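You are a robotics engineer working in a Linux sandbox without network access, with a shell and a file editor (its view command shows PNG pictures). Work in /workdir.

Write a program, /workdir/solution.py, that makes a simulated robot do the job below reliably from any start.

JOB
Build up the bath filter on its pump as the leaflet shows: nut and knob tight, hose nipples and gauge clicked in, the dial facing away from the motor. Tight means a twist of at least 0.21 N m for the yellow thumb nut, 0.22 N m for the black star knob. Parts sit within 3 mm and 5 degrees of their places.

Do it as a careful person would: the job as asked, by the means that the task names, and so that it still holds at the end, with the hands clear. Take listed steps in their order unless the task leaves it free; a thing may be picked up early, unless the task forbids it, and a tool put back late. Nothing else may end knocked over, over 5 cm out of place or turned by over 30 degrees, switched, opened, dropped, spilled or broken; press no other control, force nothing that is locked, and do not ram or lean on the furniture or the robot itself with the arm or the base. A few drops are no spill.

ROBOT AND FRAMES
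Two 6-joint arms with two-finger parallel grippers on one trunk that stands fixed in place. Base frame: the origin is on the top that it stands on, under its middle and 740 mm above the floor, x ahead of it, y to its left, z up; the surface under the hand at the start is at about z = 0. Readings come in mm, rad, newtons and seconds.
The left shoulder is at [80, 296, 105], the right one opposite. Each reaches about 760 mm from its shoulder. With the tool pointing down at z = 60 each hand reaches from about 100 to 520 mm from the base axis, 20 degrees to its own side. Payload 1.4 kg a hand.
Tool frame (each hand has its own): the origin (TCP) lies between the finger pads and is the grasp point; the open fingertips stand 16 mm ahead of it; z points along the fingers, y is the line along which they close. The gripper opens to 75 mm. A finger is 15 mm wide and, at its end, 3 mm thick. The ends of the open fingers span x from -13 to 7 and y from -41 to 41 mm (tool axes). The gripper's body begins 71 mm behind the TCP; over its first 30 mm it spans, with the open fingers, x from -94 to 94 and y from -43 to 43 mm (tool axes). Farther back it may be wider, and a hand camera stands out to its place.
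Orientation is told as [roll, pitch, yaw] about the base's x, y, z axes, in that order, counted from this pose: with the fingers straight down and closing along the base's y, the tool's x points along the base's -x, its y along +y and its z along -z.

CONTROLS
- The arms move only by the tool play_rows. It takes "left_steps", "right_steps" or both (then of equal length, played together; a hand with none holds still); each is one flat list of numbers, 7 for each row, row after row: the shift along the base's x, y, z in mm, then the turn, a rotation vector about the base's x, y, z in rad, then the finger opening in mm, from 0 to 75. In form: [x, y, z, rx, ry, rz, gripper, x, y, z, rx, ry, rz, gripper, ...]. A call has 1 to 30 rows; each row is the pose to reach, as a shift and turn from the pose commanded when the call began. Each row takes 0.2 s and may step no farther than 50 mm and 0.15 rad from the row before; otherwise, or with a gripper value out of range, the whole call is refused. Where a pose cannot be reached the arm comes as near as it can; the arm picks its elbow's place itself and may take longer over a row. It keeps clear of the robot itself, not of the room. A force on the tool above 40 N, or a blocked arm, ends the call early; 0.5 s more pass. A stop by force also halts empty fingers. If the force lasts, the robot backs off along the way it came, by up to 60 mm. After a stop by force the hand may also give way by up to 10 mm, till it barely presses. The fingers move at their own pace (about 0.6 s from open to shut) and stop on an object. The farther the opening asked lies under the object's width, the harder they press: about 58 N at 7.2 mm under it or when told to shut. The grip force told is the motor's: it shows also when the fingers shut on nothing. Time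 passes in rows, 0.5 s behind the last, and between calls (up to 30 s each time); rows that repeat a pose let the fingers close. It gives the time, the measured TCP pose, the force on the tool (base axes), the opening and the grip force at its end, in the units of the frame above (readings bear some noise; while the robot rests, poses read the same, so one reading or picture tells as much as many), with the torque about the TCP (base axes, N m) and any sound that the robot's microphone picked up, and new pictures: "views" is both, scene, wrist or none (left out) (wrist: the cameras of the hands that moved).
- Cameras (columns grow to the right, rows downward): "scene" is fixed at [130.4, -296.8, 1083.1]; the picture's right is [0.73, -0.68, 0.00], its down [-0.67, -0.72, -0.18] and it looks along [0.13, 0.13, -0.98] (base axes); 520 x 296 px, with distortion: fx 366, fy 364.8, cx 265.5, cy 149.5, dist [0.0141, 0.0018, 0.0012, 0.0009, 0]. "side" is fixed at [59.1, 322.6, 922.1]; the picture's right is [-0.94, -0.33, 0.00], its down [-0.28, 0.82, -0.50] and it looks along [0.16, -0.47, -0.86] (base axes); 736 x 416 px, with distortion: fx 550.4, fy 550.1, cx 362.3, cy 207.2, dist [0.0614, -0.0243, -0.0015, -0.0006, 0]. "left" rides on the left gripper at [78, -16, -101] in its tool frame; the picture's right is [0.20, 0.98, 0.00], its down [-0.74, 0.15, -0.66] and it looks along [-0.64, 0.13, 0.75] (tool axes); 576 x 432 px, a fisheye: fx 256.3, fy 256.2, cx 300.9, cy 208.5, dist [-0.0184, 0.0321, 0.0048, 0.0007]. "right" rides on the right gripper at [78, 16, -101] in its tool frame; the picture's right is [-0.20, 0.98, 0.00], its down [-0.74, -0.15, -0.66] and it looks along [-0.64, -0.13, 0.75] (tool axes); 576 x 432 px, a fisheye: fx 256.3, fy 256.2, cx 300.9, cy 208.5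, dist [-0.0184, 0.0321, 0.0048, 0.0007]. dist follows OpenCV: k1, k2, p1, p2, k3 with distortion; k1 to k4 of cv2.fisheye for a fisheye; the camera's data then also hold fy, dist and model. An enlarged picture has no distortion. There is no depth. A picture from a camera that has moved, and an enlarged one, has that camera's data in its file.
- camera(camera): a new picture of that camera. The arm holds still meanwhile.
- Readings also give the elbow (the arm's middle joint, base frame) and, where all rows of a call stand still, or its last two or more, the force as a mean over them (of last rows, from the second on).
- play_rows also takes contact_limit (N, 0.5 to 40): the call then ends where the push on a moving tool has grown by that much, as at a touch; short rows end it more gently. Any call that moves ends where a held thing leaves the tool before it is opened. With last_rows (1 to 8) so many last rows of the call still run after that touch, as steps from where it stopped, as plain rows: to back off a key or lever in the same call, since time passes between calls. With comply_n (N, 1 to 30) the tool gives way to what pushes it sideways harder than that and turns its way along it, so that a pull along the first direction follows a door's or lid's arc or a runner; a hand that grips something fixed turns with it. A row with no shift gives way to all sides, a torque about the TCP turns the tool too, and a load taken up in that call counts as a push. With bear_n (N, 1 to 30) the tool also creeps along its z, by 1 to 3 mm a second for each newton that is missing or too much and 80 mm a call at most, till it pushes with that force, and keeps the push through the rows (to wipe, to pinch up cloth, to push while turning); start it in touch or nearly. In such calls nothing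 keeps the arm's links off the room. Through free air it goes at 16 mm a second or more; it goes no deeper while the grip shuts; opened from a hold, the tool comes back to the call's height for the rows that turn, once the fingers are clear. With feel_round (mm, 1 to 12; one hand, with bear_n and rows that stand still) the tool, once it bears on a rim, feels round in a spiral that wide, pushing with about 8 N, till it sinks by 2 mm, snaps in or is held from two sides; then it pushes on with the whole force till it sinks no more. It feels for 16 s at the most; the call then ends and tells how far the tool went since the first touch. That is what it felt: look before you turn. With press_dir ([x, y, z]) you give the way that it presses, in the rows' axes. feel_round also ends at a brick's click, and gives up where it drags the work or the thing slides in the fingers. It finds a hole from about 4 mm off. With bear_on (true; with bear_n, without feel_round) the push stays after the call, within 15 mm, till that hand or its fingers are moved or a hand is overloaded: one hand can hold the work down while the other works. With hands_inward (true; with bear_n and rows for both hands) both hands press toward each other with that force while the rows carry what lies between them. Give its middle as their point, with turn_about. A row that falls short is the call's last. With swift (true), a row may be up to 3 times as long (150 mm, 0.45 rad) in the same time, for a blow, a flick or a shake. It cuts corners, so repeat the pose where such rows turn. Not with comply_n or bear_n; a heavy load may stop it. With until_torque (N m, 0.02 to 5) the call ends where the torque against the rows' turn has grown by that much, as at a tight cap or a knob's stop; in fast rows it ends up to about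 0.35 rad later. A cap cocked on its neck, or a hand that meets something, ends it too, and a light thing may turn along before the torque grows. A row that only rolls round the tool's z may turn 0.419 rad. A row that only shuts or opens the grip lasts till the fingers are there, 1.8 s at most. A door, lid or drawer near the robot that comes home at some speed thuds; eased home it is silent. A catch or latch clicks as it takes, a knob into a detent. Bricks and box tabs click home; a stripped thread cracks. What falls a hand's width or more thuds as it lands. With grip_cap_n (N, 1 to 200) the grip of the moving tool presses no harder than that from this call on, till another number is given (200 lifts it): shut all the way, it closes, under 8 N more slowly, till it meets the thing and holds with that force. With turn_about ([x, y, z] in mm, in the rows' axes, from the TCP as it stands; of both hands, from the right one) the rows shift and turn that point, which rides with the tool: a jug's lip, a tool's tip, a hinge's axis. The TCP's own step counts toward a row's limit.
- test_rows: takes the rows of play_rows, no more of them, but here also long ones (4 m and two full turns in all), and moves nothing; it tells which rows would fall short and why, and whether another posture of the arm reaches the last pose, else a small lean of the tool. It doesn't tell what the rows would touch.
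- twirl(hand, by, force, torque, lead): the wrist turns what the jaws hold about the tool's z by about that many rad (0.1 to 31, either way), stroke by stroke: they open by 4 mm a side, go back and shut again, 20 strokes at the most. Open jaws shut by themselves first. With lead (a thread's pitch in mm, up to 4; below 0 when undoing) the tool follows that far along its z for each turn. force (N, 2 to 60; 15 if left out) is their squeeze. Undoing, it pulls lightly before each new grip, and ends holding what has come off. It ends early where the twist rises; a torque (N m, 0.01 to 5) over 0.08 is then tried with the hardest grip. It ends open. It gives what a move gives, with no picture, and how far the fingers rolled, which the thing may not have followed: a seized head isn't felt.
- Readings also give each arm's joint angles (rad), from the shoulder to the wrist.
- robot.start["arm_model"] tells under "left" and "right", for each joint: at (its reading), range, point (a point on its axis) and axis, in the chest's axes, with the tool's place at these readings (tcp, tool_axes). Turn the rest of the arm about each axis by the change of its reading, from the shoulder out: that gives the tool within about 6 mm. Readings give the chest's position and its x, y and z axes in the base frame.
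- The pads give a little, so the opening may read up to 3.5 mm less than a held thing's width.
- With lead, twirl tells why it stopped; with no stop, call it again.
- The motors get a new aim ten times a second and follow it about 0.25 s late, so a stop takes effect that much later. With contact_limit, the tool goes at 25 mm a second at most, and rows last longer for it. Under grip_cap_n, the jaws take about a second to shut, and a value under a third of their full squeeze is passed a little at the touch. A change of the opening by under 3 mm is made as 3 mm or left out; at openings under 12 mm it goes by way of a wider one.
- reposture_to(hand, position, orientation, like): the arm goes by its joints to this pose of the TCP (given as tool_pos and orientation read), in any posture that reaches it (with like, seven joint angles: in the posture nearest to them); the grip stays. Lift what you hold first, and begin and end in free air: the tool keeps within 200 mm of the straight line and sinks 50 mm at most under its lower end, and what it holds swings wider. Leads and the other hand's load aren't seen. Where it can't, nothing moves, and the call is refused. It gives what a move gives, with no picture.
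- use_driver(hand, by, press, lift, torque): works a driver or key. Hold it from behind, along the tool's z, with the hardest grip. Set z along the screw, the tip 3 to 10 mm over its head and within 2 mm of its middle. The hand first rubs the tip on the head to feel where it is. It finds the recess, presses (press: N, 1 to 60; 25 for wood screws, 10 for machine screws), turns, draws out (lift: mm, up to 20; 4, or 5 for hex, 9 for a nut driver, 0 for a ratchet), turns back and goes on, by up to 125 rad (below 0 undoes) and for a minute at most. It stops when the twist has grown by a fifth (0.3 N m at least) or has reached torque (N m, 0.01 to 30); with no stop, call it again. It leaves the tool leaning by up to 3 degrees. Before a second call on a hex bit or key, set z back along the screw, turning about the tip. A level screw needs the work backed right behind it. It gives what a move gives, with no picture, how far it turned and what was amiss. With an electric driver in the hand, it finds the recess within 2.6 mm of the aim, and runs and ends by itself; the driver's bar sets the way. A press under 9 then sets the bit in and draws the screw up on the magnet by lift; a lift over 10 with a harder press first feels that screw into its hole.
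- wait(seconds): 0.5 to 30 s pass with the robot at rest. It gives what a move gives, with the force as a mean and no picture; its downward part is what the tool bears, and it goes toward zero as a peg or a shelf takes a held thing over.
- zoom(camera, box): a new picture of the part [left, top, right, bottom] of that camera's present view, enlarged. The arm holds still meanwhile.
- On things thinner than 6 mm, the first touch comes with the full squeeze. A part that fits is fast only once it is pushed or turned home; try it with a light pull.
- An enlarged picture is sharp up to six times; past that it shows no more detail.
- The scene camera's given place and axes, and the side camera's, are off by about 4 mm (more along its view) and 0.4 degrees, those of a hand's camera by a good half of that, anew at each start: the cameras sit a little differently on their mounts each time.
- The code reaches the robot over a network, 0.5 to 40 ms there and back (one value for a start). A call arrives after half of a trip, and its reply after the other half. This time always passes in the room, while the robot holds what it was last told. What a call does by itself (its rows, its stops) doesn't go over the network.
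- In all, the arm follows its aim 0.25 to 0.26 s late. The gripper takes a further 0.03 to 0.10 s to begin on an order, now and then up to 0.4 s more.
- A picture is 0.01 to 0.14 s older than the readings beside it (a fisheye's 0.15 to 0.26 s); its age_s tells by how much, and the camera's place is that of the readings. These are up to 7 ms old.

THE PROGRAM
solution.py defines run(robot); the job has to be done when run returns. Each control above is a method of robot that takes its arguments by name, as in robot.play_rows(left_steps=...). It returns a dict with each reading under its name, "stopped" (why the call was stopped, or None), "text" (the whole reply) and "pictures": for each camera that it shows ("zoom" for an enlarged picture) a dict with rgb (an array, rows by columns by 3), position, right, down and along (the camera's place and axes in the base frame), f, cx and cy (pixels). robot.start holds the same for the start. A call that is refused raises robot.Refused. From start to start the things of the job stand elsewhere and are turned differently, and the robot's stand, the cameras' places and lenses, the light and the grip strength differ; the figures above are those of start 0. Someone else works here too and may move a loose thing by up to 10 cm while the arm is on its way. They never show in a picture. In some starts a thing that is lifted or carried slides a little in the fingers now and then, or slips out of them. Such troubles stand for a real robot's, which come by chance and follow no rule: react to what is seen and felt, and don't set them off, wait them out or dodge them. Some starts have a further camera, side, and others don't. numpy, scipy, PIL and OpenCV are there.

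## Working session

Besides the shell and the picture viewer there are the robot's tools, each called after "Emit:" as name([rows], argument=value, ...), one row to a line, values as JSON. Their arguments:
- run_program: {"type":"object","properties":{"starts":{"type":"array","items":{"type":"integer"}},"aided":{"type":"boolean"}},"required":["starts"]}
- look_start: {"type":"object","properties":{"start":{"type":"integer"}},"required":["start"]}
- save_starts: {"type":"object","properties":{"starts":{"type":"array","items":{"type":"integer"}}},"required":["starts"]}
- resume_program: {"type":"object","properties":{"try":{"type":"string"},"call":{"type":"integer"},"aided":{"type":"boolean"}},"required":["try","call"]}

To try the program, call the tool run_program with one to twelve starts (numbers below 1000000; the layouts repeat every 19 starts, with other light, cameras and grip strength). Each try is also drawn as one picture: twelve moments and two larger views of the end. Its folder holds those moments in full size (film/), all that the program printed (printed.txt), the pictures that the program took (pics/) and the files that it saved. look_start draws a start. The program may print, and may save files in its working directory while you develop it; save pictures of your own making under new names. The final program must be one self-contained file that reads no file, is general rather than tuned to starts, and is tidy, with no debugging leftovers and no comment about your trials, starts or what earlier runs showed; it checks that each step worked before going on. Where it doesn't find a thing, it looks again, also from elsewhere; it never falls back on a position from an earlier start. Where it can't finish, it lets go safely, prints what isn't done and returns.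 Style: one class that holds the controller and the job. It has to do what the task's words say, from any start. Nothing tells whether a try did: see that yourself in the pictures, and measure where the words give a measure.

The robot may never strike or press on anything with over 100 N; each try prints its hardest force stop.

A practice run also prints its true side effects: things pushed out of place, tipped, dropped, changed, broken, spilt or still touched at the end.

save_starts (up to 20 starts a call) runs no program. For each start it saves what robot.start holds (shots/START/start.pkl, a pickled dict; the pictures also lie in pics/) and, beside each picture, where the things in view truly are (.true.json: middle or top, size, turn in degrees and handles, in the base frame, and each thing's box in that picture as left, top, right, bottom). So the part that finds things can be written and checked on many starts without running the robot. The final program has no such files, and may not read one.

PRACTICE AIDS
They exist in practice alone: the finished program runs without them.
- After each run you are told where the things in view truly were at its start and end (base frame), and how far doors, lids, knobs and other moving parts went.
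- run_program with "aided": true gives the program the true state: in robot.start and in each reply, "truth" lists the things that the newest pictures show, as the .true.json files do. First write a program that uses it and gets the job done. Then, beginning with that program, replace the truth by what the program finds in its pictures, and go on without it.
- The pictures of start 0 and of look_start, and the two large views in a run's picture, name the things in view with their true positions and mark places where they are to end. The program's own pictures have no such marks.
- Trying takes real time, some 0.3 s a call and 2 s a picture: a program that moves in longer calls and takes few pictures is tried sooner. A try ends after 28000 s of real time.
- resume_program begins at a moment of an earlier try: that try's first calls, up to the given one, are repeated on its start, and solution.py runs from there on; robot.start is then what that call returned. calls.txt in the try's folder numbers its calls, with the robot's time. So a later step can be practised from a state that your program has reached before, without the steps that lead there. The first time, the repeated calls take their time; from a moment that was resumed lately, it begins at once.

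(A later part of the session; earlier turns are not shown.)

```bash
cd /workdir; cat dev/p6_plan.py dev/p7_survey.py
```

```text
    # Planning

    def plan_pick(self, hand, kind, frame, way, solids):
        """The cost and the turn about the vertical at which a part is easiest to see and take at a place."""
        turns = (0.0,) if kind in FITTINGS else TURNS
        runs = [[holding(frame, way.grip, turn, rise) for rise in (0, hover(kind))] for turn in turns]
        hidden = self.unseen(hand, [run[1] for run in runs], kind, frame, solids)
        cost, best = self.easiest(hand, runs, self.probes(hand, way.gape), solids, 6 * hidden)
        return cost, turns[best]

    def plan_fit(self, hand, step, way, solids):
        """The cost and the turn about the vertical at which a part is easiest to bring to its seat."""
        lowest = max(76 - step.seat[2], 0) if step.kind == "disc" else 0
        turns = FINE_TURNS if step.kind in FITTINGS else TURNS
        runs = [[holding(self.pump @ pose(step.seat), way.grip, turn, rise) for rise in (lowest, entry(step) + 14)]
                for turn in turns]
        askew = np.abs(turns - np.pi) * (step.kind == "gauge")
        cost, best = self.easiest(hand, runs, self.probes(hand, way.gape), solids, askew)
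        return cost, turns[best]

    def neighbours(self, part):
        """All that stands on the bench beside a part."""
        return packed(stand_solids(self.foot) + bench_solids(self.pump)[1:] + pump_solids(self.pump)
                      + ([] if self.leaflet is None else leaflet_solids(self.leaflet))
                      + [solid for other in self.loose() if other is not part
                         for solid in shape_solids(other.kind, other.pose)])

    def spots(self, part, centre):
        """Free places on the bench for a part, those near a point first."""
        solids = self.neighbours(part)
        room = np.array([gaps(solids, np.r_[place + 8 * UP, SIZE[part.kind]][None]).min() for place in SPOTS])
        on_bench = (np.abs(carry(invert(self.pump), SPOTS)[:, :2]) < (320, 540)).all(1)
        order = np.argsort(np.linalg.norm(SPOTS - centre, axis=1) - 3 * np.minimum(room, 45))
        return [SPOTS[k] for k in order if room[k] > 15 and on_bench[k] and self.bare[k]]

    def takes(self, part, frame, options):
        """The plans to take a part at a place, the cheapest first, from options of (cost, hand, grasp)."""
        solids, plans = {hand: self.solids(hand, part, folded=True) for hand in HANDS}, []
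        for cost, hand, way in options:
            more, turn = self.plan_pick(hand, part.kind, frame, way, solids[hand])
            if more < np.inf:
                plans.append(SimpleNamespace(cost=cost + more, part=part, hand=hand, way=way, turn=turn, spot=None))
        return sorted(plans, key=lambda each: each.cost)

    def ferries(self, part, ways, onward, headings):
        """Plans to lay a part down at a place from which one of the `onward` options can take it."""
        picks = self.takes(part, levelled(part), [(3.0, hand, way) for hand in HANDS for way in ways])[:8]
        solids, plans = {hand: self.solids(hand, part, folded=True) for hand in HANDS}, []
        foot = self.foot[min(onward, key=lambda each: each[0])[1]]
        reach = 520 if picks and picks[0].way.lean > 45 else 370
        for count, place in enumerate(self.spots(part, foot + reach * unit((middle(part) - foot) * (1, 1, 0)))[:50]):
            if not picks or count >= 6 and len(plans) >= 4:
                break
            for turn in headings if part.kind in FITTINGS else (0,):
                spot = resting(part.kind, *place[:2], bearing(place - foot) + turn * DEG)
                for then in self.takes(part, spot, onward)[:1]:
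                    for pick in picks:
                        cost = self.plan_pick(pick.hand, part.kind, spot, pick.way, solids[pick.hand])[0]
                        if cost < np.inf:
                            plans.append(SimpleNamespace(**vars(pick) | {"cost": pick.cost + cost + then.cost,
                                                                         "spot": spot}))
        return plans

    def plan(self, step, parts):
        """Which part to take, and how; with a `spot` where it first has to be laid down anew."""
        kind = step.kind
        fits = [(self.plan_fit(hand, step, way, self.solids(hand, folded=True))[0], hand, way)
                for hand in HANDS for way in TO_FIT[kind]]
        fits = [each for each in fits if each[0] < np.inf]
        if not fits:
            raise RuntimeError(f"no arm can get to the place of the {step.name}")
        least, fitter, _ = min(fits, key=lambda each: each[0])
        plans = [plan for part in parts for plan in self.takes(part, levelled(part), fits)]
        relay = [(least + 20, fitter, way) for way in TO_CARRY[kind][::2]]
        for enough, ways, onward, headings in ((10, TO_CARRY[kind], fits, (0, -35, 35, -70, 70)),
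                                               (22, TO_FREE[kind], fits, (0, -35, 35, -70, 70)),
                                               (99, TO_CARRY[kind] + TO_FREE[kind], relay, range(0, 360, 30))):
            if not any(plan.cost < least + enough for plan in plans):
                plans += [plan for part in parts for plan in self.ferries(part, ways, onward, headings)]
        for plan in plans:
            plan.cost -= least
        return min(plans, key=lambda each: each.cost, default=None)

    def outlets(self, part):
        """The free shifts along the bench that give a part more room or an easier reach, each with its gain."""
        solids, points = self.neighbours(part), carry(levelled(part), shape_probes(part.kind)[:, :3])
        for way in map(heading, TURNS[::2]):
            shifts = np.outer(np.arange(0, 91, 15), way)
            room = np.array([gaps(solids, np.c_[points + shift, 0 * points[:, 0]]).min() for shift in shifts])
            reach = np.min([np.linalg.norm(middle(part) + shifts - foot, axis=1) for foot in self.foot.values()], 0)
            ease = np.minimum(room, 45) / 2 - np.abs(reach - np.clip(reach, 220, 500)) / 5
            for k in (3, 6):
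                if room[:k + 1].min() > min(room[0], 8) - 1 and ease[k] > ease[0] + 4:
                    yield ease[k] - ease[0], shifts[k]

    def plan_drag(self, part):
        """How the shut fingertips, pressed on a flat part, can slide it out of a tight or far place, or None."""
        top = carry(levelled(part), UP * ANCHOR.get(part.kind, 0)) * (1, 1, 0) + UP * HEIGHT[part.kind]
        corners, plans = np.vstack([finger_corners(side, 0) for side in (-1, 1)]), []
        for hand in HANDS:
            probes, solids = self.probes(hand, 0), self.solids(hand, part, folded=True)
            tools = [pose(axes=axes) for axes in rotation(UP * bearing(top - self.foot[hand])) @ DRAGGING_AXES]
            tools = [shifted(tool, top - min(carry(tool, corners), key=lambda corner: corner[2])) for tool in tools]
            for gain, shift in self.outlets(part):
                runs = [[shifted(tool, DRAG_AT[part.kind] * unit(shift) + way)
                         for way in (20 * UP + 0.2 * shift, 0, shift)] for tool in tools]
                cost, best = self.easiest(hand, runs, probes, solids)
                if cost < np.inf:
                    plans.append(SimpleNamespace(cost=cost / 2 - gain, hand=hand, run=runs[best], shift=shift))
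        return min(plans, key=lambda each: each.cost, default=None)

    def plan_turn(self, step, part, wanted):
        """How to take hold of a part that stands in its place, and how much of a wanted turn that allows."""
        seat, count = carry(self.pump, step.seat), round(abs(wanted) / (5 * DEG))
        yaws = bearing(part.pose[:3, 0]) + np.copysign(5 * DEG, wanted) * np.arange(72)
        shortfall = np.arange(count, -1, -1) * (1.0 if step.kind == "gauge" else 0.4)
        shortfall[:min(count, 3)] = np.inf
        plans = []
        for hand in HANDS:
            solids = self.solids(hand, part, folded=True)
            for rank, (width, tips, lean, starts) in enumerate(TO_TURN[step.kind]):
                by_rim, probes = starts == (0, 180), self.probes(hand, width + 10)
                if by_rim and count < 3:
                    continue
                runs = [[pinch(seat, seat[2] + tips + rise, yaw, lean * DEG) for rise in (0, 24)] for yaw in yaws]
                costs = np.array([self.easiest(hand, [run], probes, solids)[0] for run in runs])
                costs += 8 * self.unseen(hand, [run[1] for run in runs], step.kind, pose(seat), solids)
                for start in np.array(starts or range(0, 360, 5)) // 5:
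                    along = np.maximum.accumulate(np.roll(costs, -start)[:count + 1]) + shortfall
                    plans.append(SimpleNamespace(
                        cost=along.min() + 0.5 * rank + 2 * (hand not in self.calibrated), hand=hand,
                        width=width, tips=tips, lean=lean * DEG, yaw=yaws[start],
                        turn=wanted * along.argmin() / count if count else wanted,
                        last=along.argmin() == count and not by_rim))
        best = min(plans, key=lambda each: each.cost)
        if best.cost == np.inf:
            raise RuntimeError(f"no hand can get at the {step.name} in its place")
        return best

    # Surveying the bench

    def fold(self, hand):
        rest = forward(self.base[hand], RESTING)[0]
        miss = step_between(self.tool(hand), rest)
        if np.linalg.norm(miss[:3]) > 25 or np.linalg.norm(miss[3:]) > 0.15:
            self.travel(hand, rest)

    def aloft(self, hand, swing, reach, lean, turn=0.0):
        """A pose high over the bench. The swing and the turn count away from the other arm."""
        swing, turn = np.sign(self.foot[hand][1]) * np.array([swing, turn])
        return pose(self.foot[hand] + reach * heading(swing) + (165 + 2 * lean) * UP, tool_axes(swing + turn, lean * DEG))

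    def stretch(self, hand, tools):
        """Goes to the first of these poses that has room round it. False where none has."""
        probes, solids = self.probes(hand, OPEN), self.solids(hand)
        return any(self.easiest(hand, [[tool]], probes, solids)[0] < 8 and self.try_travel(hand, tool, OPEN)
                   for tool in tools)

    def rise(self, hand):
        """Takes the hand up and back from where it starts, before anything is known of the bench."""
        tool = self.tool(hand)
        out = unit((tool[:3, 3] - self.foot[hand]) * (1, 1, 0))
        self.play(hand, [swung(shifted(tool, 70 * UP - 25 * out), tool[:3, 3] + 70 * UP, 0.3 * np.cross(out, UP))])
        self.fold(hand)

    def overview(self):
        """Enlarged pictures from the fixed camera that together show the bench within the arms' reach."""
        lens = self.lens["scene"]
        whole = np.array(lens["size"], float)
        spots = np.array([(x, y, 0) for x in range(-180, 830, 40) for y in range(-1000, 1001, 40)], float)
        spots = spots[np.min([np.linalg.norm(spots - foot, axis=1) for foot in self.foot.values()], 0) < 730]
        pixels = project(lens, camera_pose(lens), spots)
        low, high = np.clip(pixels.min(0), 0, whole), np.clip(pixels.max(0), 0, whole)
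        tile = whole * min(1.25 * lens["f"] / lens["position"][2], 0.5)
        counts = np.ceil((high - low) / (0.93 * tile)).astype(int)
        shots = []
        for left in np.linspace(low[0], high[0] - tile[0], counts[0]):
            for top in np.linspace(low[1], high[1] - tile[1], counts[1]):
                box = np.clip([(left, top), (left, top) + tile], 0, whole)
                if ((pixels > box[0]) & (pixels < box[1])).all(1).any():
                    picture = self.call("zoom", camera="scene", box=box.ravel().tolist())["pictures"]["zoom"]
                    shots.append((picture, self.scene_error @ camera_pose(picture)))
        return plan_view(shots, (-200, -900), (850, 900))

    def shadow(self, hand, joints, eye):
        """Circles (x, y, z, radius) on the bench that the arm hides from an eye."""
        tool, points, _ = forward(self.base[hand], joints)
        probes = self.probes(hand, OPEN)
        balls = np.vstack([link_probes(points), np.r_[points[1], 50], np.r_[points[2], 62],
                           np.c_[carry(tool, probes[:, :3]), np.maximum(probes[:, 3], 6)]])
        balls = balls[balls[:, 2] + balls[:, 3] + 20 < eye[2]]
        return (balls - np.r_[eye, 0]) * eye[2] / (eye[2] - balls[:, 2:3]) + np.r_[eye, 0]

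    def shaded(self, hand, tool):
        """The spots that the arm hides from the fixed camera, or nearly hides, with its tool in this pose."""
        circles = self.shadow(hand, inverse(self.base[hand], tool), self.lens["scene"]["position"])
        return (np.linalg.norm(SPOTS[:, None] - circles[:, :3], axis=2) < circles[:, 3] + 45).any(1)

    def barred(self, view):
        """Where no loose part can be seen in a view straight down."""
        marks = SimpleNamespace(lens=view.lens, camera=view.camera, hidden=np.ones_like(view.hidden))
        corners = project(view.lens, view.camera, carry(self.pump, BENCH))
        cv2.fillConvexPoly(marks.hidden, corners.astype(np.int32), 0)
        solids = pump_solids(self.pump)[:2] + bench_solids(self.pump)[3:] + stand_solids(self.foot)
        solids += [] if self.leaflet is None else leaflet_solids(self.leaflet)
        solids += [solid for part in self.parts if part.fitted for solid in shape_solids(part.kind, part.pose)]
        cover(marks, [solid_corners(solid) for solid in solids], 0)
        for hand in HANDS:
            for *centre, radius in self.shadow(hand, self.joints(hand), view.camera[:3, 3]):
                pixel = project(view.lens, view.camera, centre)[0].astype(int)
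                cv2.circle(marks.hidden, tuple(pixel), int(radius / PLAN_STEP), 1, -1)
        return marks.hidden | view.hidden

    def loose(self):
        return [part for part in self.parts if not part.fitted and not any(part is load for load in self.load.values())]

    def note(self, view, kinds=tuple(FACES)):
        """Takes in what a view straight down shows of the pump, the leaflet and the loose parts of these kinds."""
        colours = colour_maps(view)
        if self.pump is None:
            self.pump = find_pump(view)
            if self.pump is None:
                return
        if self.leaflet is None:
            self.leaflet = find_leaflet(view, self.pump)
        barred = self.barred(view)
        room = cv2.distanceTransform(1 - barred, cv2.DIST_L2, 3) * PLAN_STEP
        bare = np.float32((1 - np.max([colours[tint] for tint in colours if tint != "clear"], 0)) * (barred == 0))
        self.bare |= sample(cv2.blur(bare, (41, 41)), project(view.lens, view.camera, SPOTS)) > 0.85
        seen = [part for part in find_parts(view, barred) if part.kind in kinds]
        loose = [part for part in self.loose() if part.kind in kinds]
        for part in seen:
            part.score *= 0.7 ** sum(part.kind == other.kind and apart(part, other) < 15 for other in self.refuted)
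        for part in loose:
            pixel = project(view.lens, view.camera, middle(part))
            gone = sample(room, pixel)[0] > SIZE[part.kind] and sample(cv2.blur(bare, (15, 15)), pixel)[0] > 0.7
            if not gone and not any(other.score > SURE and apart(part, other) < 25 for other in seen):
                seen.append(part)
        self.parts = [part for part in self.parts if not any(part is other for other in loose)]
        for part in sorted(seen, key=lambda part: -part.score):
            needed = any((step.kind, step.tint) == (part.kind, part.tint) and self.candidates(step)[1]
                         for step in self.steps)
            if part.score > (0.4 if needed else SURE) and not any(overlap(part, other) for other in self.loose()):
                self.parts.append(part)

    def candidates(self, step, least=0.0):
        """The likeliest parts with the look of this step's part, and how many more there should be."""
        look = step.kind, step.tint
        wanted = sum((each.kind, each.tint) == look for each in self.steps)
        alike = [part for part in self.loose() if (part.kind, part.tint) == look and part.score > least]
        alike = sorted(alike, key=lambda part: -part.score)[:wanted]
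        return alike, wanted - len(alike)

    def overviews(self):
        """Views from the fixed camera: with folded arms, and then with the arms off what they have hidden so far."""
        hidden = (np.abs(carry(invert(self.pump), SPOTS)[:, :2]) < (380, 600)).all(1)
        for hand in HANDS:
            self.fold(hand)
        for _ in range(5):
            still = hidden & np.any([self.shaded(hand, self.tool(hand)) for hand in HANDS], 0)
            if still.sum() == hidden.sum():
                return
            yield self.overview()
            hidden = still
            for hand in HANDS:
                tools = [self.aloft(hand, swing, reach, lean) for swing in np.linspace(-1.4, 1.4, 9)
                         for reach, lean in ((170, 30), (330, 30), (480, 45))]
                now, *counts = (hidden[self.shaded(hand, tool)].sum() for tool in [self.tool(hand)] + tools)
                self.stretch(hand, [tools[k] for k in np.argsort(counts) if counts[k] < now])

    def glances(self):
        """Views from the hands' cameras, all round each arm."""
        for hand in HANDS:
            for swing, turn in ((0, 0), (-0.8, 0), (-0.8, 1.2), (-1.5, 0), (0.8, -1.2), (0.8, 0), (1.5, 0)):
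                self.use(hand)
                if self.stretch(hand, [self.aloft(hand, swing, 230, lean, turn) for lean in (10, 15, 22)]):
                    yield self.glance(hand)

    def glance(self, hand):
        """What a hand's camera sees of the bench, as a view straight down."""
        picture, camera = self.call("camera", camera=hand)["pictures"][hand], self.camera(hand)
        own = make_view(picture, camera)
        cover(own, [carry(self.tool(hand), hull) for hull in hand_hulls(self.width(hand))])
        view = plan_view([(picture, camera)], camera[:2, 3] - 400, camera[:2, 3] + 400)
        mask = plan_view([(picture | {"rgb": np.dstack([255 * own.hidden] * 3)}, camera)],
                         camera[:2, 3] - 400, camera[:2, 3] + 400)
        view.hidden |= mask.lens["rgb"][..., 0] > 0
        return view

    def survey(self):
        """Finds the pump, the leaflet and as many of the parts as the fixed camera can show."""
        self.note(self.overview())
        for hand in HANDS:
            self.rise(hand)
        # The walls are known only with the pump, so till then the arms swing toward each other.
        for swing, hand in ((swing, hand) for swing in (-1.1, -0.55) for hand in HANDS):
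            if self.pump is None:
                self.fold(HANDS[hand == "left"])
                self.stretch(hand, [self.aloft(hand, swing, 300, 30)])
                self.note(self.overview())
        if self.pump is None:
            raise RuntimeError("the pump is not to be seen")
        for view in self.overviews():
            self.note(view)
            if not any(self.candidates(step, SURE)[1] for step in self.steps):
                break

    def locate(self, step):
        """The parts that may serve for a step, searched for where they aren't known for sure."""
        def known(least):
            alike, missing = self.candidates(step, least)
            return [] if missing and least and step.matt else alike

        for view in () if known(SURE) else self.overviews():
            self.note(view)
            if known(SURE):
                break
        else:
            misled = any(part.kind == step.kind for part in self.refuted)
            for view in self.glances() if not known(SURE) and (misled or self.candidates(step)[1]) else ():
                self.note(view, [step.kind])
                if known(SURE):
                    break
        alike = known(SURE) or known(0)
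        if step.matt:
            alike = sorted((part for part in alike if not part.shiny), key=lambda part: -part.tone[2])[:1]
        if not alike:
            raise RuntimeError(f"the {step.name} is not to be seen")
        return alike

    def use(self, hand):
        """Folds the other arm away and, the first time, learns this arm's errors from looks at the pump."""
        self.fold(HANDS[hand == "left"])
        if hand in self.calibrated:
            return
        outward, looks = bearing(self.pump[:3, 3] - self.foot[hand]), 0
        options = [(back, lean, share) for back, lean in ((40, 25), (100, 30), (170, 38), (260, 45), (360, 50))
                   for share in (1, 0.5, 0.2)]
        for turn in (0.2, -0.7, 1.1, -0.3, 0.6):
            runs = [[pose(self.pump[:3, 3] + 210 * UP - back * heading(outward + share * turn),
                          tool_axes(outward + share * turn, lean * DEG))] for back, lean, share in options]
            cost, best = self.easiest(hand, runs, self.probes(hand, OPEN), self.solids(hand),
                                      [back / 60 + 4 * (1 - share) for back, _, share in options])
            if cost < np.inf and looks < 3:
                self.travel(hand, runs[best][0], OPEN)
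                if not looks:
                    self.see_fingers(hand)
                looks += self.see_pump(hand) is not None
        self.calibrated.add(hand)
```

```bash
cd /workdir; cat dev/p8_handle.py dev/p9_job.py
```

```text
    # Handling the parts

    def refute(self, part):
        self.refuted.append(part)
        self.parts = [other for other in self.parts if other is not part]

    def confirm(self, hand, part, doubt):
        if not self.see_loose(hand, part, doubt):
            self.refute(part)
            raise RuntimeError(f"the {part.kind} is not where it was")
        part.score = 1.0

    def overlook(self, hand, part, yaw, opening):
        """Goes where the hand's camera looks steeply down on a part, if there is such a place."""
        options = [(turn, lean) for turn in wrapped(TURNS[::3]) for lean in (5, 20, 35, 45)]
        tools = [pose(middle(part), tool_axes(yaw + turn, lean * DEG)) @ pose((-25 - 0.8 * lean, 0, -80))
                 for turn, lean in options]
        solids = self.solids(hand, part)
        extra = 15 * self.unseen(hand, tools, part.kind, part.pose, solids) + np.abs(options) @ (1.5, 0.12)
        cost, best = self.easiest(hand, [[tool] for tool in tools], self.probes(hand, OPEN), solids, extra)
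        return cost < TIGHT and self.try_travel(hand, tools[best], opening)

    def pick(self, plan):
        """Takes a part from the bench. False where a closer look calls for another plan."""
        hand, part, way = plan.hand, plan.part, plan.way

        def target(rise):
            return holding(levelled(part), way.grip, plan.turn, rise)

        def suits():
            cost = self.easiest(hand, [[target(0), target(high)]], self.probes(hand, way.gape), self.solids(hand, part))[0]
            return cost < np.inf and not (part.shiny and self.steps[0].matt)

        high, doubt = hover(part.kind), 6
        self.use(hand)
        hidden = self.unseen(hand, [target(high)], part.kind, part.pose, self.solids(hand, part))[0]
        if (hidden > 0.2 or part.kind in FITTINGS) and self.overlook(hand, part, tool_yaw(target(0)), way.gape):
            self.confirm(hand, part, doubt)
            doubt = 1
        if not (suits() and self.try_travel(hand, target(high), way.gape, [target(0)])):
            return False
        for doubt, rise in ((doubt, high - 21), (1, 0)):
            self.confirm(hand, part, doubt)
            if not suits():
                return False
            if not self.passes(hand, [target(0)]):
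                self.shun(hand, target(0))
                return False
            if self.settle(hand, target(rise), pace=15) or size(step_between(self.tool(hand), target(rise))) > 6:
                self.shun(hand, target(0))
                raise RuntimeError(f"the hand does not get down to the {part.kind}")
        self.grip(hand, 0, grip_cap_n=SQUEEZE[part.kind])
        part.grip, part.width, part.gape = invert(self.tool(hand)) @ part.pose, way.width, way.gape
        part.grip[1, 3] -= carry(part.grip, UP * way.at)[1]
        part.way, part.taken, self.load[hand] = way, part.grip, part
        self.check_hold(hand)
        self.play(hand, [shifted(self.tool(hand), 25 * UP)], pace=15)
        self.check_hold(hand)
        return True

    def check_hold(self, hand):
        if not self.holds(hand):
            raise RuntimeError(f"the {self.load[hand].kind} is not held")

    def let_go(self, hand, rise):
        part = self.load[hand]
        part.pose = self.tool(hand) @ part.grip
        self.grip(hand, part.gape)
        self.load[hand] = None
        self.play(hand, [shifted(self.tool(hand), UP * rise)], pace=20, still=2)

    def put_down(self, hand, spot):
        part = self.load[hand]
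        cost, turn = self.plan_pick(hand, part.kind, spot, part, self.solids(hand))
        if cost == np.inf:
            raise RuntimeError(f"the {part.kind} cannot be laid down as it is held")
        self.travel(hand, holding(spot, part.grip, turn, 25), then=[holding(spot, part.grip, turn)])
        self.check_hold(hand)
        self.settle(hand, holding(spot, part.grip, turn, 0.8), 2.0, 2, pace=10)
        self.let_go(hand, hover(part.kind))
        part.pose = spot

    def drag(self, part):
        """Slides a part some way along the bench toward a better place. False where that can't be done."""
        plan = self.plan_drag(part) if part.kind in DRAG_AT else None
        if plan is None:
            return False
        hand, anchor = plan.hand, UP * ANCHOR.get(part.kind, 0)
        planned = carry(part.pose, anchor)
        self.use(hand)
        self.fold(hand)
        self.grip(hand, 0, grip_cap_n=25)
        if self.try_travel(hand, shifted(plan.run[0], 15 * UP), then=plan.run):
            for tool, doubt in zip(plan.run, (6, 1)):
                self.confirm(hand, part, doubt)
                self.settle(hand, shifted(tool, carry(part.pose, anchor) - planned + UP), pace=10)
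            down = {"bear_n": 3, "press_dir": [0, 0, -1]}
            self.play(hand, [self.tool(hand)] * 8 + [shifted(self.tool(hand), plan.shift)], pace=5, **down)
            self.play(hand, [shifted(self.tool(hand), 35 * UP)], pace=15)
            self.fold(hand)
            part.pose = shifted(part.pose, plan.shift)
            self.note(self.overview())
        return True

    def fetch(self, step):
        """Gets a step's part into the hand that can fit it, and gives that hand."""
        for _ in range(10):
            parts = self.locate(step)
            plan = self.plan(step, parts)
            if (plan is None or plan.cost > 2 * TIGHT) and self.drag(parts[0]):
                continue
            if plan is None:
                break
            if self.pick(plan):
                if plan.spot is None:
                    return plan.hand
                self.put_down(plan.hand, plan.spot)
        raise RuntimeError(f"the {step.name} cannot be taken up")

    def aim(self, hand, step):
        """Brings the held part just over the rod or its port. Gives its seat as seen from there, and its turn."""
        part = self.load[hand]
        cost, turn = self.plan_fit(hand, step, part, self.solids(hand))
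        if cost == np.inf:
            raise RuntimeError(f"the {step.name} cannot be fitted as it is held")
        self.travel(hand, holding(self.pump @ pose(step.seat), part.grip, turn, entry(step) + 14))
        for tolerance in (0.0, 1.4, 1.8, 2.2, 2.6, 3.0):
            self.check_hold(hand)
            seat, seen = self.see_seat(hand, step), self.see_load(hand)
            target = holding(seat, part.grip, turn, entry(step))
            miss = step_between(self.tool(hand) @ part.grip, target @ part.grip)
            if seen and np.linalg.norm(miss * (1, 1, 0.3, 25, 25, 0)) < tolerance:
                return seat, turn
            self.settle(hand, target, tries=2)
        raise RuntimeError(f"the {step.name} cannot be lined up")

    def lower(self, hand, step, seat, turn):
        """Lowers the held part over the rod, as far as it goes or the hand can follow. False where it catches."""
        part, solids = self.load[hand], self.solids(hand)
        probes = self.probes(hand, part.gape)
        targets = (holding(seat, part.grip, turn, rise) for rise in np.arange(LOOSE[step.kind], entry(step), 2))
        target = next((each for each in targets if self.easiest(hand, [[each]], probes, solids)[0] < np.inf), None)
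        if target is None:
            return False
        stopped = self.play(hand, [target], pace=6, still=2, contact_limit=20)
        self.check_hold(hand)
        return not stopped and self.tool(hand)[2, 3] < target[2, 3] + 3.5

    def insert(self, hand, step, seat, turn):
        """Lowers the held fitting's plug into its port till it touches. False where it stands on the rim."""
        grip, lag = self.load[hand].grip, np.zeros(6)
        for count, rise in enumerate(LOOSE[step.kind] - np.array([0, 1, 4.5, 8, 11.5])):
            target = holding(seat, grip, turn, rise)
            stopped = self.play(hand, [target], pace=3, still=2)
            miss = step_between(self.tool(hand), target)
            lag += miss
            if stopped or self.clicked or lag[2] < (-2.5 if count else -7):
                break
        if not stopped:
            self.play(hand, [nudged(self.tool(hand), -0.7 * lag)], pace=6)
        self.check_hold(hand)
        return rise - miss[2] < LOOSE[step.kind] + 3.5

    def set_in(self, step):
        """Fetches a step's part and lets it go on the rod or in its port."""
        hand = self.fetch(step)
        part, self.clicked = self.load[hand], False
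        for offset in ((0, 0), (0, 0), (1.3, 0), (-1.3, 0), (0, 1.3), (0, -1.3)):
            seat, turn = self.aim(hand, step)
            if (self.insert if step.kind in FITTINGS else self.lower)(hand, step, seat @ pose((*offset, 0)), turn):
                break
            self.play(hand, [holding(seat, part.grip, turn, entry(step) + 6)], pace=10)
        else:
            raise RuntimeError(f"the {step.name} does not go onto its place")
        top = entry(step) + 8 - (self.tool(hand) @ part.grip)[2, 3] + seat[2, 3]
        self.let_go(hand, max(top, 25))
        part.fitted = True
        expected = (0, -8) if step.kind == "disc" and step.seat[2] > 60 else (STANDING.get(step.kind, 0),)
        rise = self.see_standing(hand, part, self.see_seat(hand, step), expected)
        if rise is None or rise < -4 or rise > LOOSE[step.kind] + 4:
            self.refute(part)
            raise RuntimeError(f"the {step.name} is not in its place")
        return part

    # Screwing and pushing home

    @staticmethod
    def over(seat, plan, turn, rise):
        """The tool's pose on a standing part, some way into the planned turn."""
        return pinch(seat[:3, 3], seat[2, 3] + plan.tips + rise, plan.yaw + turn, plan.lean)

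    def sweep(self, seat, plan, start, end, **options):
        """Swings the tool about the part's axis from one (turn, rise) to another."""
        count = int(abs(end[0] - start[0]) / 0.135) + 2
        return self.play(plan.hand, [self.over(seat, plan, *each) for each in np.linspace(start, end, count)[1:]],
                         **options)

    def straddle(self, step, part, plan):
        """Brings the open fingers round a standing part. Gives its seat as seen from there and its height over it."""
        hand, seat = plan.hand, self.pump @ pose(step.seat)
        rise, facing = part.pose[2, 3] - seat[2, 3], bearing(part.pose[:3, 0])
        self.use(hand)
        self.travel(hand, self.over(seat, plan, 0, rise + 24), plan.width + 10)
        seat = self.see_seat(hand, step)
        rise = self.see_standing(hand, part, seat, (rise,))
        if rise is None:
            raise RuntimeError(f"the {step.name} is not seen in its place")
        if step.kind == "gauge":
            plan.yaw += wrapped(bearing(part.pose[:3, 0]) - facing)
        if self.settle(hand, self.over(seat, plan, 0, rise), pace=10):
            raise RuntimeError(f"the hand met something on its way down to the {step.name}")
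        return seat, rise

    def screw(self, step, part):
        """Screws a nut or knob down, stroke by stroke, till it stops at its seat, and then tightens it."""
        plan = self.plan_turn(step, part, -140 * DEG)
        hand, width, stops = plan.hand, plan.width, 0
        seat, rise = self.straddle(step, part, plan)
        for stroke in range(1, int(60 / max(abs(plan.turn), 0.5))):
            self.grip(hand, 0, grip_cap_n=32)
            if abs(self.width(hand) - width) > 5:
                raise RuntimeError(f"the {step.name} is not between the fingers")
            sunk = max(rise + PITCH[step.kind] * plan.turn / (2 * np.pi), 0)
            options = {"until_torque": 0.45, "spin": 0.035} if stops else {"until_torque": 0.3}
            stopped = self.sweep(seat, plan, (0, rise - 0.5), (plan.turn, sunk - 0.5), still=2, **options)
            turned = wrapped(tool_yaw(self.tool(hand)) - plan.yaw - plan.turn / 2) + plan.turn / 2
            stops, rise = (stops + 1, rise) if stopped else (0, sunk)
            self.grip(hand, width + 10)
            self.sweep(seat, plan, (turned, rise), (0, rise), still=2)
            if stopped or stroke % 5 == 0:
                seat = self.see_seat(hand, step)
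                seen = self.see_standing(hand, part, seat, (rise,))
                rise = rise if seen is None else max(seen, 0)
            if stops >= 2 and rise < 1.6:
                self.play(hand, [shifted(self.tool(hand), 25 * UP)], pace=15)
                return
            if stops >= 4:
                break
            if size(step_between(self.tool(hand), self.over(seat, plan, 0, rise))) > 2.5:
                self.settle(hand, self.over(seat, plan, 0, rise), tries=1)
        raise RuntimeError(f"the {step.name} does not screw down")

    def askew(self, step, part):
        """The turn that a fitting still needs: the gauge's dial has to face away from the motor."""
        return wrapped(bearing(-self.pump[:3, 0]) - bearing(part.pose[:3, 0])) if step.kind == "gauge" else 0.0

    def push_home(self, step, part):
        """Takes a fitting anew from above, turns it where it has to face a way, and pushes till it clicks."""
        for _ in range(7):
            if self.clicked and abs(self.askew(step, part)) < 3.5 * DEG:
                return
            plan = self.plan_turn(step, part, self.askew(step, part))
            hand, last = plan.hand, plan.last
            seat, rise = self.straddle(step, part, plan)
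            turn = self.askew(step, part) if last else plan.turn
            self.grip(hand, 0, grip_cap_n=55)
            if turn:
                self.sweep(seat, plan, (0, rise), (turn, rise), spin=0.09)
                self.settle(hand, self.over(seat, plan, turn, rise), 1.5, 2)
                part.pose = swung(part.pose, seat[:3, 3], UP * turn)
            for force in (24, 30) if last else ():
                if not self.clicked:
                    self.play(hand, [self.tool(hand)], still=12, bear_n=force, press_dir=[0, 0, -1])
            self.grip(hand, plan.width + 10)
            self.play(hand, [shifted(self.tool(hand), 26 * UP)], pace=15, still=2)
            if self.see_standing(hand, part, self.see_seat(hand, step), (0 if last else rise,)) is None:
                raise RuntimeError(f"the {step.name} is not seen in its place")
        raise RuntimeError(f"the {step.name} does not click in")

    # The job

    def recover(self):
        """Lays down what is held, gets the arms out of the way and looks the bench over anew."""
        for hand in HANDS:
            part = self.load[hand]
            if part is not None and not self.holds(hand):
                self.load[hand] = None
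                self.parts = [other for other in self.parts if other is not part]
            if self.load[hand] is None and self.state[hand + "_finger_force"] > 3:
                self.grip(hand, self.width(hand) + 10)
            if self.tool(hand)[2, 3] < 200:
                self.play(hand, [shifted(self.tool(hand), 20 * UP)], pace=15)
            if self.load[hand] is not None:
                self.lay_aside(hand)
            self.fold(hand)
        self.note(self.overview())

    def lay_aside(self, hand):
        part, solids = self.load[hand], self.solids(hand)
        part.grip = part.taken = part.way.grip
        for place in self.spots(part, self.foot[hand] + (340, 0, 0))[:60]:
            for turn in range(0, 360, 30) if part.kind in FITTINGS else (0,):
                spot = resting(part.kind, *place[:2], bearing(place - self.foot[hand]) + turn * DEG)
                if self.plan_pick(hand, part.kind, spot, part, solids)[0] < 8:
                    return self.put_down(hand, spot)
        raise RuntimeError(f"there is no place to lay the {part.kind} down")

    def do(self, step):
        """Does one step of the leaflet, anew where something goes wrong."""
        part = None
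        for left in range(5, -1, -1):
            try:
                if left < 5:
                    self.recover()
                part = part or self.set_in(step)
                if step.kind in PITCH:
                    self.screw(step, part)
                elif step.kind in FITTINGS:
                    self.push_home(step, part)
                return
            except self.troubles as trouble:
                print(f"{step.name}: {trouble}")
                if not left:
                    raise

    def build(self):
        try:
            self.survey()
            while self.steps:
                self.do(self.steps[0])
                self.steps.pop(0)
        except self.troubles as trouble:
            print(f"Not done: {', '.join(step.name for step in self.steps)} ({trouble})")
        for hand in HANDS:
            try:
                if self.load[hand] is not None:
                    self.lay_aside(hand)
                self.fold(hand)
            except self.troubles as trouble:
                print(f"The {hand} arm is not put away: {trouble}")


def run(robot):
    Builder(robot).build()
```

```bash
cd /workdir; cat dev/p3_shapes.py dev/p4_kinds.py
```

```text
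# The parts stand upright as they are fitted, with the foot at the origin.

DIAL = 46.3
PLUG_LENGTH = 15.1
PLUG = piece([(0, 3.75), (1.6, 5.0), (PLUG_LENGTH, 5.0)])
SHAPES = {
    "disc": [piece(bevelled(0, 8.05, 23, 0.55), bore=bevelled(0, 8.05, 6.47, -0.85))],
    "nut": [piece(bevelled(0, 13.9, 15.8, 0.55), bore=bevelled(0, 13.9, 6.35, -0.85))],
    "sleeve": [piece([(0, 29.6), (80, 29.6)], bore=[(0, 27), (80, 27)], clear=True)],
    "lid": [piece([(0, 23), (6, 26)]), piece([(5.95, 29.5), (13, 29.5), (14, 28.45)], bore=[(14, 5.05)])],
    "knob": [piece([(0, 8.9), (17.3, 8.9)]), piece([(17.3, 16.93), (27, 16.93), (28.2, 16.05)], lobes=6, depth=1.47)],
    "nipple": [PLUG, piece([(PLUG_LENGTH, 9.5), (29.2, 9.5)]), piece([(29.2, 4.85), (33.45, 4.85)]),
               piece([(33.45, 6.22), (40.5, 4.8)]), piece([(40.5, 6.22), (47.5, 4.8)]),
               piece([(47.5, 6.22), (54, 4.86)], rings=[(54, 3.48)])],
    "gauge": [PLUG, piece([(PLUG_LENGTH, 7.5), (27.7, 7.5)]),
              piece([(-9.9, 20), (9.9, 20)], pose(DIAL * UP, rotation([0, np.pi / 2, 0])), rings=[(9.9, 18)])],
}


def edges_of(kind):
    return lambda eye: outline(SHAPES[kind], eye)


# The pump's frame has its origin under the rod, x toward the motor and y toward the two rings.

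DECK = 50.0
ROD_TOP = 152.5
PORTS = {"red nipple": (21, 60), "blue nipple": (-21, 60), "gauge": (0, -61.9)}
DECK_CORNERS = [(-42.9, -85.8, DECK), (42.9, -85.8, DECK), (42.9, 82, DECK), (-42.9, 82, DECK)]
DECK_EDGES = np.vstack([ring((*port, DECK), 5.07, 20) for port in PORTS.values()]
                       + [ring((side, 60, DECK + 0.15), 12.8, 40) for side in (-21, 21)]
                       + [line(DECK_CORNERS[k - 1], DECK_CORNERS[k], 30) for k in range(4)])


# The hand, in its tool frame

def finger_corners(side, opening):
    """The tip, the outer near edge, the inner near edge's end and the inner far edge."""
    corners = np.array([(7, -0.1, 16), (7, 2.85, 16), (7, 7.65, -10.9), (7, 19.85, -40), (7, 2.6, -40),
                        (-4.8, -0.1, 16), (-36.1, 1.15, -20)])
    return (corners + (0, opening / 2, 0)) * (1, side, 1)


def finger_edges(opening):
    spans = ((0, 1, 3), (1, 2, 20), (2, 3, 14), (5, 0, 8), (5, 6, 20))
    return np.vstack([line(*finger_corners(side, opening)[[a, b]], count)
                      for side in (-1, 1) for a, b, count in spans])


def hand_hulls(opening):
    """Convex solids that together hide what the hand hides."""
    hulls = [np.array([(x, y, z) for x in (-94, 8) for y in (-60, 0, 60) for z in (-58, -90)])]
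    for side in (-1, 1):
        corners = finger_corners(side, opening)
        base = (np.array([(7, 2, -60), (7, 26, -60), (-94, 2, -56), (-94, 20, -56)]) + (0, opening / 2, 0))
        hulls += [corners[[0, 1, 2, 4, 5, 6]], np.vstack([corners[[2, 3, 4, 6]], base * (1, side, 1)])]
    return hulls


def hand_probes(opening, camera):
    """Balls (x, y, z, radius) that fill the hand. The fingertips may come nearer to things."""
    probes = []
    for z, far, thick, radius in ((16, -4.8, 2.9, -5), (8, -12, 4.3, -5), (0, -19, 5.7, -4.5), (-10, -27, 7.5, -4.5),
                                  (-22, -38, 12, -4), (-36, -55, 18, -3.5), (-52, -92, 23, -2)):
        for x in np.linspace(far, 7, int(2 + (7 - far) / 11)):
            probes += [(x, side * (opening / 2 + y), z, radius) for side in (-1, 1) for y in (0, thick)]
    probes += [(x, y, -73, 7) for x in np.linspace(-86, 0, 9) for y in np.linspace(-36, 36, 7)]
    probes += [(-44, 0, -115, 32), (-44, 0, -170, 38), (*(camera + (7, 0, -8)), 18)]
    probes += [(*point, 9) for point in np.linspace((-10, 0, -123), camera + (0, 0, -12), 7)]
    return np.array(probes, float)


def link_probes(points):
    """Balls that fill the upper arm, the forearm and the wrist, from the joints' points."""
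    spans = ((1, 2, 6, 48), (2, 3, 6, 45), (3, 4, 2, 42))
    return np.vstack([np.c_[np.linspace(points[a], points[b], count + 1)[1:], np.full(count, radius)]
                      for a, b, count, radius in spans])


def shape_probes(kind):
    points = np.vstack(hull_points(SHAPES[kind]))
    return np.c_[points, np.full(len(points), -6.0)]


# Solids that the arms keep clear of: boxes whose upright edges may be rounded

def block(frame, low, high, rounding=0.0):
    low, high = np.array(low, float), np.array(high, float)
    return invert(frame @ pose((low + high) / 2)), (high - low) / 2, rounding


def post(frame, radius, low, high):
    return block(frame, (-radius, -radius, low), (radius, radius, high), radius)


def shape_solids(kind, frame, margin=0.0):
    pieces = SHAPES[kind][:2] + [piece([(29, 6), (54, 6)])] if kind == "nipple" else SHAPES[kind]
    return [post(frame @ part.frame, part.profile[:, 1].max() + part.depth + margin,
                 part.profile[0, 0] - margin, part.profile[-1, 0] + margin) for part in pieces]


def solid_corners(solid):
    frame, half, rounding = solid
    rim = ring(UP * 0, rounding, 16)[:, :3]
    return carry(invert(frame), np.vstack([(rim + np.sign(rim + 1e-9 * ring(UP * 0, 1, 16)[:, :3]) * (half - rounding))
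                                           * (1, 1, 0) + UP * side * half for side in (-1, 1)]))


def packed(solids):
    return tuple(np.array(column) for column in zip(*solids))


def gaps(solids, probes):
    """The least gap between the balls and each of the packed solids."""
    frames, halves, roundings = solids
    local = np.abs(frames[:, :3, :3] @ probes[:, :3].T + frames[:, :3, 3:]) - halves[..., None]
    x, y, z = local[:, 0] + roundings[:, None], local[:, 1] + roundings[:, None], local[:, 2]
    side = np.hypot(np.maximum(x, 0), np.maximum(y, 0)) + np.minimum(np.maximum(x, y), 0) - roundings[:, None]
    gap = np.hypot(np.maximum(side, 0), np.maximum(z, 0)) + np.minimum(np.maximum(side, z), 0)
    return (gap - probes[:, 3]).min(1)


def blocked(solids, eye, points):
    """Which of the points the packed solids hide from the eye."""
    frames, halves, roundings = solids
    start = (frames[:, :3, :3] @ eye + frames[:, :3, 3])[..., None]
    way = frames[:, :3, :3] @ (points - eye).T + 1e-9
    depth = np.abs(halves[..., None] / way)
    enter, leave = np.maximum((-start / way - depth).max(1), 0), np.minimum((-start / way + depth).min(1), 1)
    nearest = np.clip(-(start * way)[:, :2].sum(1) / (way[:, :2] ** 2).sum(1), enter, leave)
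    radius = np.hypot(*(halves[:, :2].T - roundings)) + roundings
    return ((enter < leave) & (np.linalg.norm((start + nearest[:, None] * way)[:, :2], axis=1) < radius[:, None])).any(0)


def screens(solids):
    """Solids as they hide things: a little wider than they are, and a little lower than what stands on them."""
    return packed([(frame, half + (1, 1, -1), rounding + (rounding > 0)) for frame, half, rounding in solids])


def pump_solids(pump):
    motor = pump @ pose((0, 0, 30), rotation([0, np.pi / 2, 0]))
    return [block(pump, (-43, -86, -9), (43, 82, DECK)), post(motor, 29.5, 43, 120),
            block(pump, (-12, -104, -9), (12, 100, 8)), post(pump, 26, 0, 56),
            post(pump, 6, 0, 121), post(pump, 4, 0, ROD_TOP)]


BENCH = [(-380, -600, 0), (400, -600, 0), (400, 640, 0), (-380, 640, 0)]


def bench_solids(pump):
    """The bench, the walls behind and beside it and what stands at the next work place."""
    return [block(np.eye(4), (-2000, -2000, -500), (2000, 2000, 0)),
            block(pump, (400, -2000, -500), (900, 2000, 2000)), block(pump, (-2000, 638, -500), (2000, 900, 2000)),
            block(pump, (-90, -385, -9), (80, -325, 26)), block(pump, (-90, -900, -9), (95, -465, 45)),
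            block(pump, (160, -1000, -9), (400, -500, 275))]


def stand_solids(feet, mast=260):
    solids = [post(np.eye(4), 54, -9, 110), post(np.eye(4), 30, 0, mast)]
    for foot in feet.values():
        solids += [block(pose(foot), (-37, -102, -9), (37, 102, 10)), post(pose(foot), 55, 0, 150)]
    return solids


def leaflet_solids(frame):
    """Its frame stands on the middle of the sheet's lower edge, with x pointing behind the sheet."""
    return [block(frame @ pose(axes=rotation([0, LEAFLET_LEAN, 0])), (-2, -213, -20), (40, 213, 310)),
            block(frame, (150, -213, -9), (195, 213, 268))]


LEAFLET_LEAN = 29 * DEG


# By kind of part. Height is counted as it lies on the bench, and so is where the fingertips hold it.

FITTINGS = ("nipple", "gauge")
MIDDLE = {"disc": 4, "nut": 7, "sleeve": 40, "lid": 7, "knob": 20, "nipple": 27, "gauge": 33.4}
SIZE = {"disc": 26, "nut": 19, "sleeve": 52, "lid": 33, "knob": 25, "nipple": 29, "gauge": 38}
HEIGHT = {"disc": 8, "nut": 14, "sleeve": 80, "lid": 14, "knob": 29, "nipple": 19, "gauge": 20}
HOLD = {"disc": 1.2, "nut": 3, "sleeve": 45, "lid": 5.5, "knob": 14, "nipple": 1.8, "gauge": 2.5}
HIGH_HOLD = {"disc": 2.5, "nut": 7, "sleeve": 62, "lid": 7, "knob": 20}
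BREADTH = {"disc": 46, "nut": 31, "sleeve": 59, "lid": 59, "knob": 34}
SQUEEZE = {"disc": 25, "nut": 25, "sleeve": 20, "lid": 25, "knob": 25, "nipple": 40, "gauge": 40}
# The share of its edges that a sound fit finds in a picture; with less than FAIR times that, a thing isn't there
SUPPORT = {"disc": 0.75, "nut": 0.68, "sleeve": 0.5, "lid": 0.8, "knob": 0.7, "nipple": 0.6, "gauge": 0.64, "pump": 0.88}
FAIR = 0.7
PITCH = {"nut": 1.55, "knob": 1.25}
# How far over its seat a part is let go, and how far over it some stand before they are screwed or pushed home
LOOSE = {"disc": 1.5, "nut": 9.7, "sleeve": 0.5, "lid": 1.5, "knob": 7.6, "nipple": 6, "gauge": 6}
STANDING = {"nut": 8.2, "knob": 6.1, "nipple": 1.5, "gauge": 1.5}
OPEN = 75.0
TURNS = np.arange(0, 360, 10) * DEG
FINE_TURNS = np.arange(0, 360, 4) * DEG
SPOTS = np.array([(x, y, 0) for x in range(-140, 760, 30) for y in range(-750, 751, 30)], float)


def resting(kind, x, y, yaw=0.0):
    """The pose of a part on the bench. A fitting lies with its plug toward the heading `yaw`."""
    if kind in FITTINGS:
        lying = pose(axes=rotation(UP * np.pi) @ rotation([0, np.pi / 2, 0])) @ pose(-UP * MIDDLE[kind])
        return flat_pose(x, y, HEIGHT[kind] / 2, yaw) @ lying
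    return flat_pose(x, y, 0, yaw)


def middle(part):
    return carry(part.pose, UP * MIDDLE[part.kind])


def apart(part, other):
    return np.linalg.norm((middle(part) - middle(other))[:2])


def overlap(part, other):
    return apart(part, other) < 0.42 * (SIZE[part.kind] + SIZE[other.kind])


def landmarks(kind):
    """A few points of a part that a camera should see."""
    return np.outer((20, 30, 42, 54), UP) if kind in FITTINGS else ring(UP * HEIGHT[kind], BREADTH[kind] / 2, 4)[:, :3]


def levelled(part):
    """The pose of a part on the bench without the tilt that a fit leaves, and a round one unturned."""
    frame = resting(part.kind, 0, 0, bearing(-part.pose[:3, 2]) if part.kind in FITTINGS else 0)
    return shifted(frame, middle(part) - carry(frame, UP * MIDDLE[part.kind]))


def holding(frame, grip, turn, rise=0.0):
    """The tool's pose that holds a part over a place, turned about the vertical."""
    return shifted(swung(frame @ invert(grip), frame[:3, 3], UP * turn), UP * rise)


def entry(step):
    """How far over its seat a part is just clear of the rod or of its port."""
    return (DECK + 6.5 if step.kind in FITTINGS else ROD_TOP + 4) - step.seat[2]


def hover(kind):
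    """How far over its grasp the hand stops to look at a part."""
    return HEIGHT[kind] - HOLD[kind] + 25


def pinch(point, tips, yaw, lean):
    """The tool's pose that grips across a vertical line through the point, with the fingertips at a height."""
    axes = tool_axes(yaw, lean)
    lowest = max(7 * np.sin(lean), -4.8 * np.sin(lean)) + 16 * np.cos(lean)
    return pose(np.r_[(point - axes @ (1 + 4 * lean, 0, 16))[:2], tips + lowest], axes)


def grasp(kind, lean, width, at=0.0, turn=0, tilt=0, tips=None, spare=12):
    """A way to hold a part that rests on the bench: `grip` is the part's pose in the tool's frame.

    The fingers close on the part's axis `at` that far from its foot. Angles are in degrees.
    """
    frame, gape = resting(kind, 0, 0), min(width + spare, OPEN)
    point, roll = carry(frame, UP * at), heading(turn * DEG) * tilt * DEG
    tool = swung(pinch(point, tips or HOLD[kind], turn * DEG, lean * DEG), point, roll)
    lowest = min(carry(tool, finger_corners(side, gape))[:, 2].min() for side in (-1, 1))
    tool = shifted(tool, rotation(roll) @ UP * max(1.2 - lowest, 0) / np.cos(tilt * DEG))
    return SimpleNamespace(grip=invert(tool) @ frame, at=at, width=width, gape=gape, lean=lean)


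# Grasps in which a part can be fitted, plain ones to carry it across the bench, and some for tight or far places

FITTING_LEANS = {"disc": (15, 23, 31), "nut": (15, 23, 31), "sleeve": (30, 38), "lid": (18, 26, 34),
                 "knob": (20, 28, 36)}
TO_FIT = {kind: [grasp(kind, lean, BREADTH[kind]) for lean in leans] for kind, leans in FITTING_LEANS.items()}
TO_FIT["nipple"] = [grasp("nipple", lean, 11, 41) for lean in (32, 40)]
TO_FIT["gauge"] = [grasp("gauge", lean, 40, DIAL) for lean in (30, 38)]

PLAIN_LEANS = (-15, 0, 15, 30, 38, 45)
TO_CARRY = {kind: [grasp(kind, lean, width) for lean in PLAIN_LEANS] for kind, width in BREADTH.items()}
TO_CARRY["nipple"] = [grasp("nipple", lean, 19, 22.4, turn) for lean in PLAIN_LEANS for turn in (0, 180)]
TO_CARRY["gauge"] = [grasp("gauge", lean, 40, DIAL, turn) for lean in PLAIN_LEANS
                     for turn in (0, -22, 22, 180, 158, 202)]

ALL_LEANS = (-30, -20, -10, 0, 10, 20, 30, 38, 45)
TO_FREE = {kind: [grasp(kind, lean, width, tips=HIGH_HOLD[kind], spare=7)
                  for lean in ALL_LEANS + (51, 57) * (kind in ("sleeve", "knob"))]
           for kind, width in BREADTH.items()}
TO_FREE["nipple"] = [grasp("nipple", lean, width, at, turn, tilt, spare=8)
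                     for width, at, turn, low, high in ((19, 22.4, 0, -30, 45), (19, 22.4, 180, -30, 45),
                                                        (11, 44, 0, 10, 45), (11, 44, 180, -30, 20),
                                                        (10, 6, 0, -30, 10), (10, 6, 180, 30, 45))
                     for lean in ALL_LEANS if low <= lean <= high
                     for tilt in ((0, -12, 12) if width > 15 else (0, -15, 15, -28, 28))]
TO_FREE["gauge"] = ([grasp("gauge", lean, 40, DIAL, turn + more, 0, 10, 8) for lean in ALL_LEANS
                     for turn in (0, 180) for more in (0, -18, 18, -35, 35, -50, 50)]
                    + [grasp("gauge", lean, 10, 9, turn, tilt, spare=9) for turn, low, high in ((0, -30, 30), (180, 10, 45))
                       for lean in ALL_LEANS if low <= lean <= high for tilt in (0, -20, 20)])

# To drag a flat part that no hand can take: how far ahead of its middle it is pressed, and the tool's axes as seen
# from the arm's foot. Rolled, the hand can lean farther before its camera meets the bench.

DRAG_AT = {"disc": 14, "nut": 10, "lid": 18, "nipple": 0, "gauge": 9}
DRAGGING_AXES = np.array([tool_axes(turn * DEG, lean * DEG) @ rotation(UP * roll * DEG)
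                          for turn in (0, -12, 12, -45, 45, -90, 90)
                          for lean, roll in [(lean, 0) for lean in (-15, 0, 15, 30, 45)]
                          + [(lean, roll) for lean in (48, 55) for roll in (-55, -30, 30, 55)]])

# To screw, turn or push a part that stands in its place: its width there, the fingertips' height, the lean,
# and the tool's yaws from the way the part faces where not any will do. A gauge is taken by its faces or its rim.

TO_TURN = {"nut": [(31, 3, lean, None) for lean in (15, 23, 31)],
           "knob": [(34, 14, lean, None) for lean in (15, 22, 30)],
           "nipple": [(11, 40, lean, None) for lean in (10, 0, 20, 30)],
           "gauge": [(width, tips, lean, yaws) for width, tips, yaws in ((20, 53, (90, 270)), (40, 43, (0, 180)))
                     for lean in (10, 0, -10, 20, 30)]}


def leaflet_step(name, kind, tint, *seat, matt=False):
    return SimpleNamespace(name=name, kind=kind, tint=tint, seat=np.array(seat, float), matt=matt)


# The leaflet's steps, each with the place of the part's foot in the pump's frame

STEPS = [leaflet_step("first blue grid", "disc", "blue", 0, 0, 56),
         leaflet_step("white disc", "disc", "light", 0, 0, 64, matt=True),
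         leaflet_step("second blue grid", "disc", "blue", 0, 0, 72),
         leaflet_step("carbon disc", "disc", "dark", 0, 0, 80),
         leaflet_step("third blue grid", "disc", "blue", 0, 0, 88),
         leaflet_step("steel plate", "disc", "light", 0, 0, 96),
         leaflet_step("thumb nut", "nut", "yellow", 0, 0, 104),
         leaflet_step("sleeve", "sleeve", "clear", 0, 0, DECK),
         leaflet_step("lid", "lid", "light", 0, 0, 124),
         leaflet_step("star knob", "knob", "dark", 0, 0, 138),
         leaflet_step("gauge", "gauge", "dark", *PORTS["gauge"], DECK - PLUG_LENGTH),
         leaflet_step("blue nipple", "nipple", "blue", *PORTS["blue nipple"], DECK - PLUG_LENGTH),
         leaflet_step("red nipple", "nipple", "red", *PORTS["red nipple"], DECK - PLUG_LENGTH)]
```

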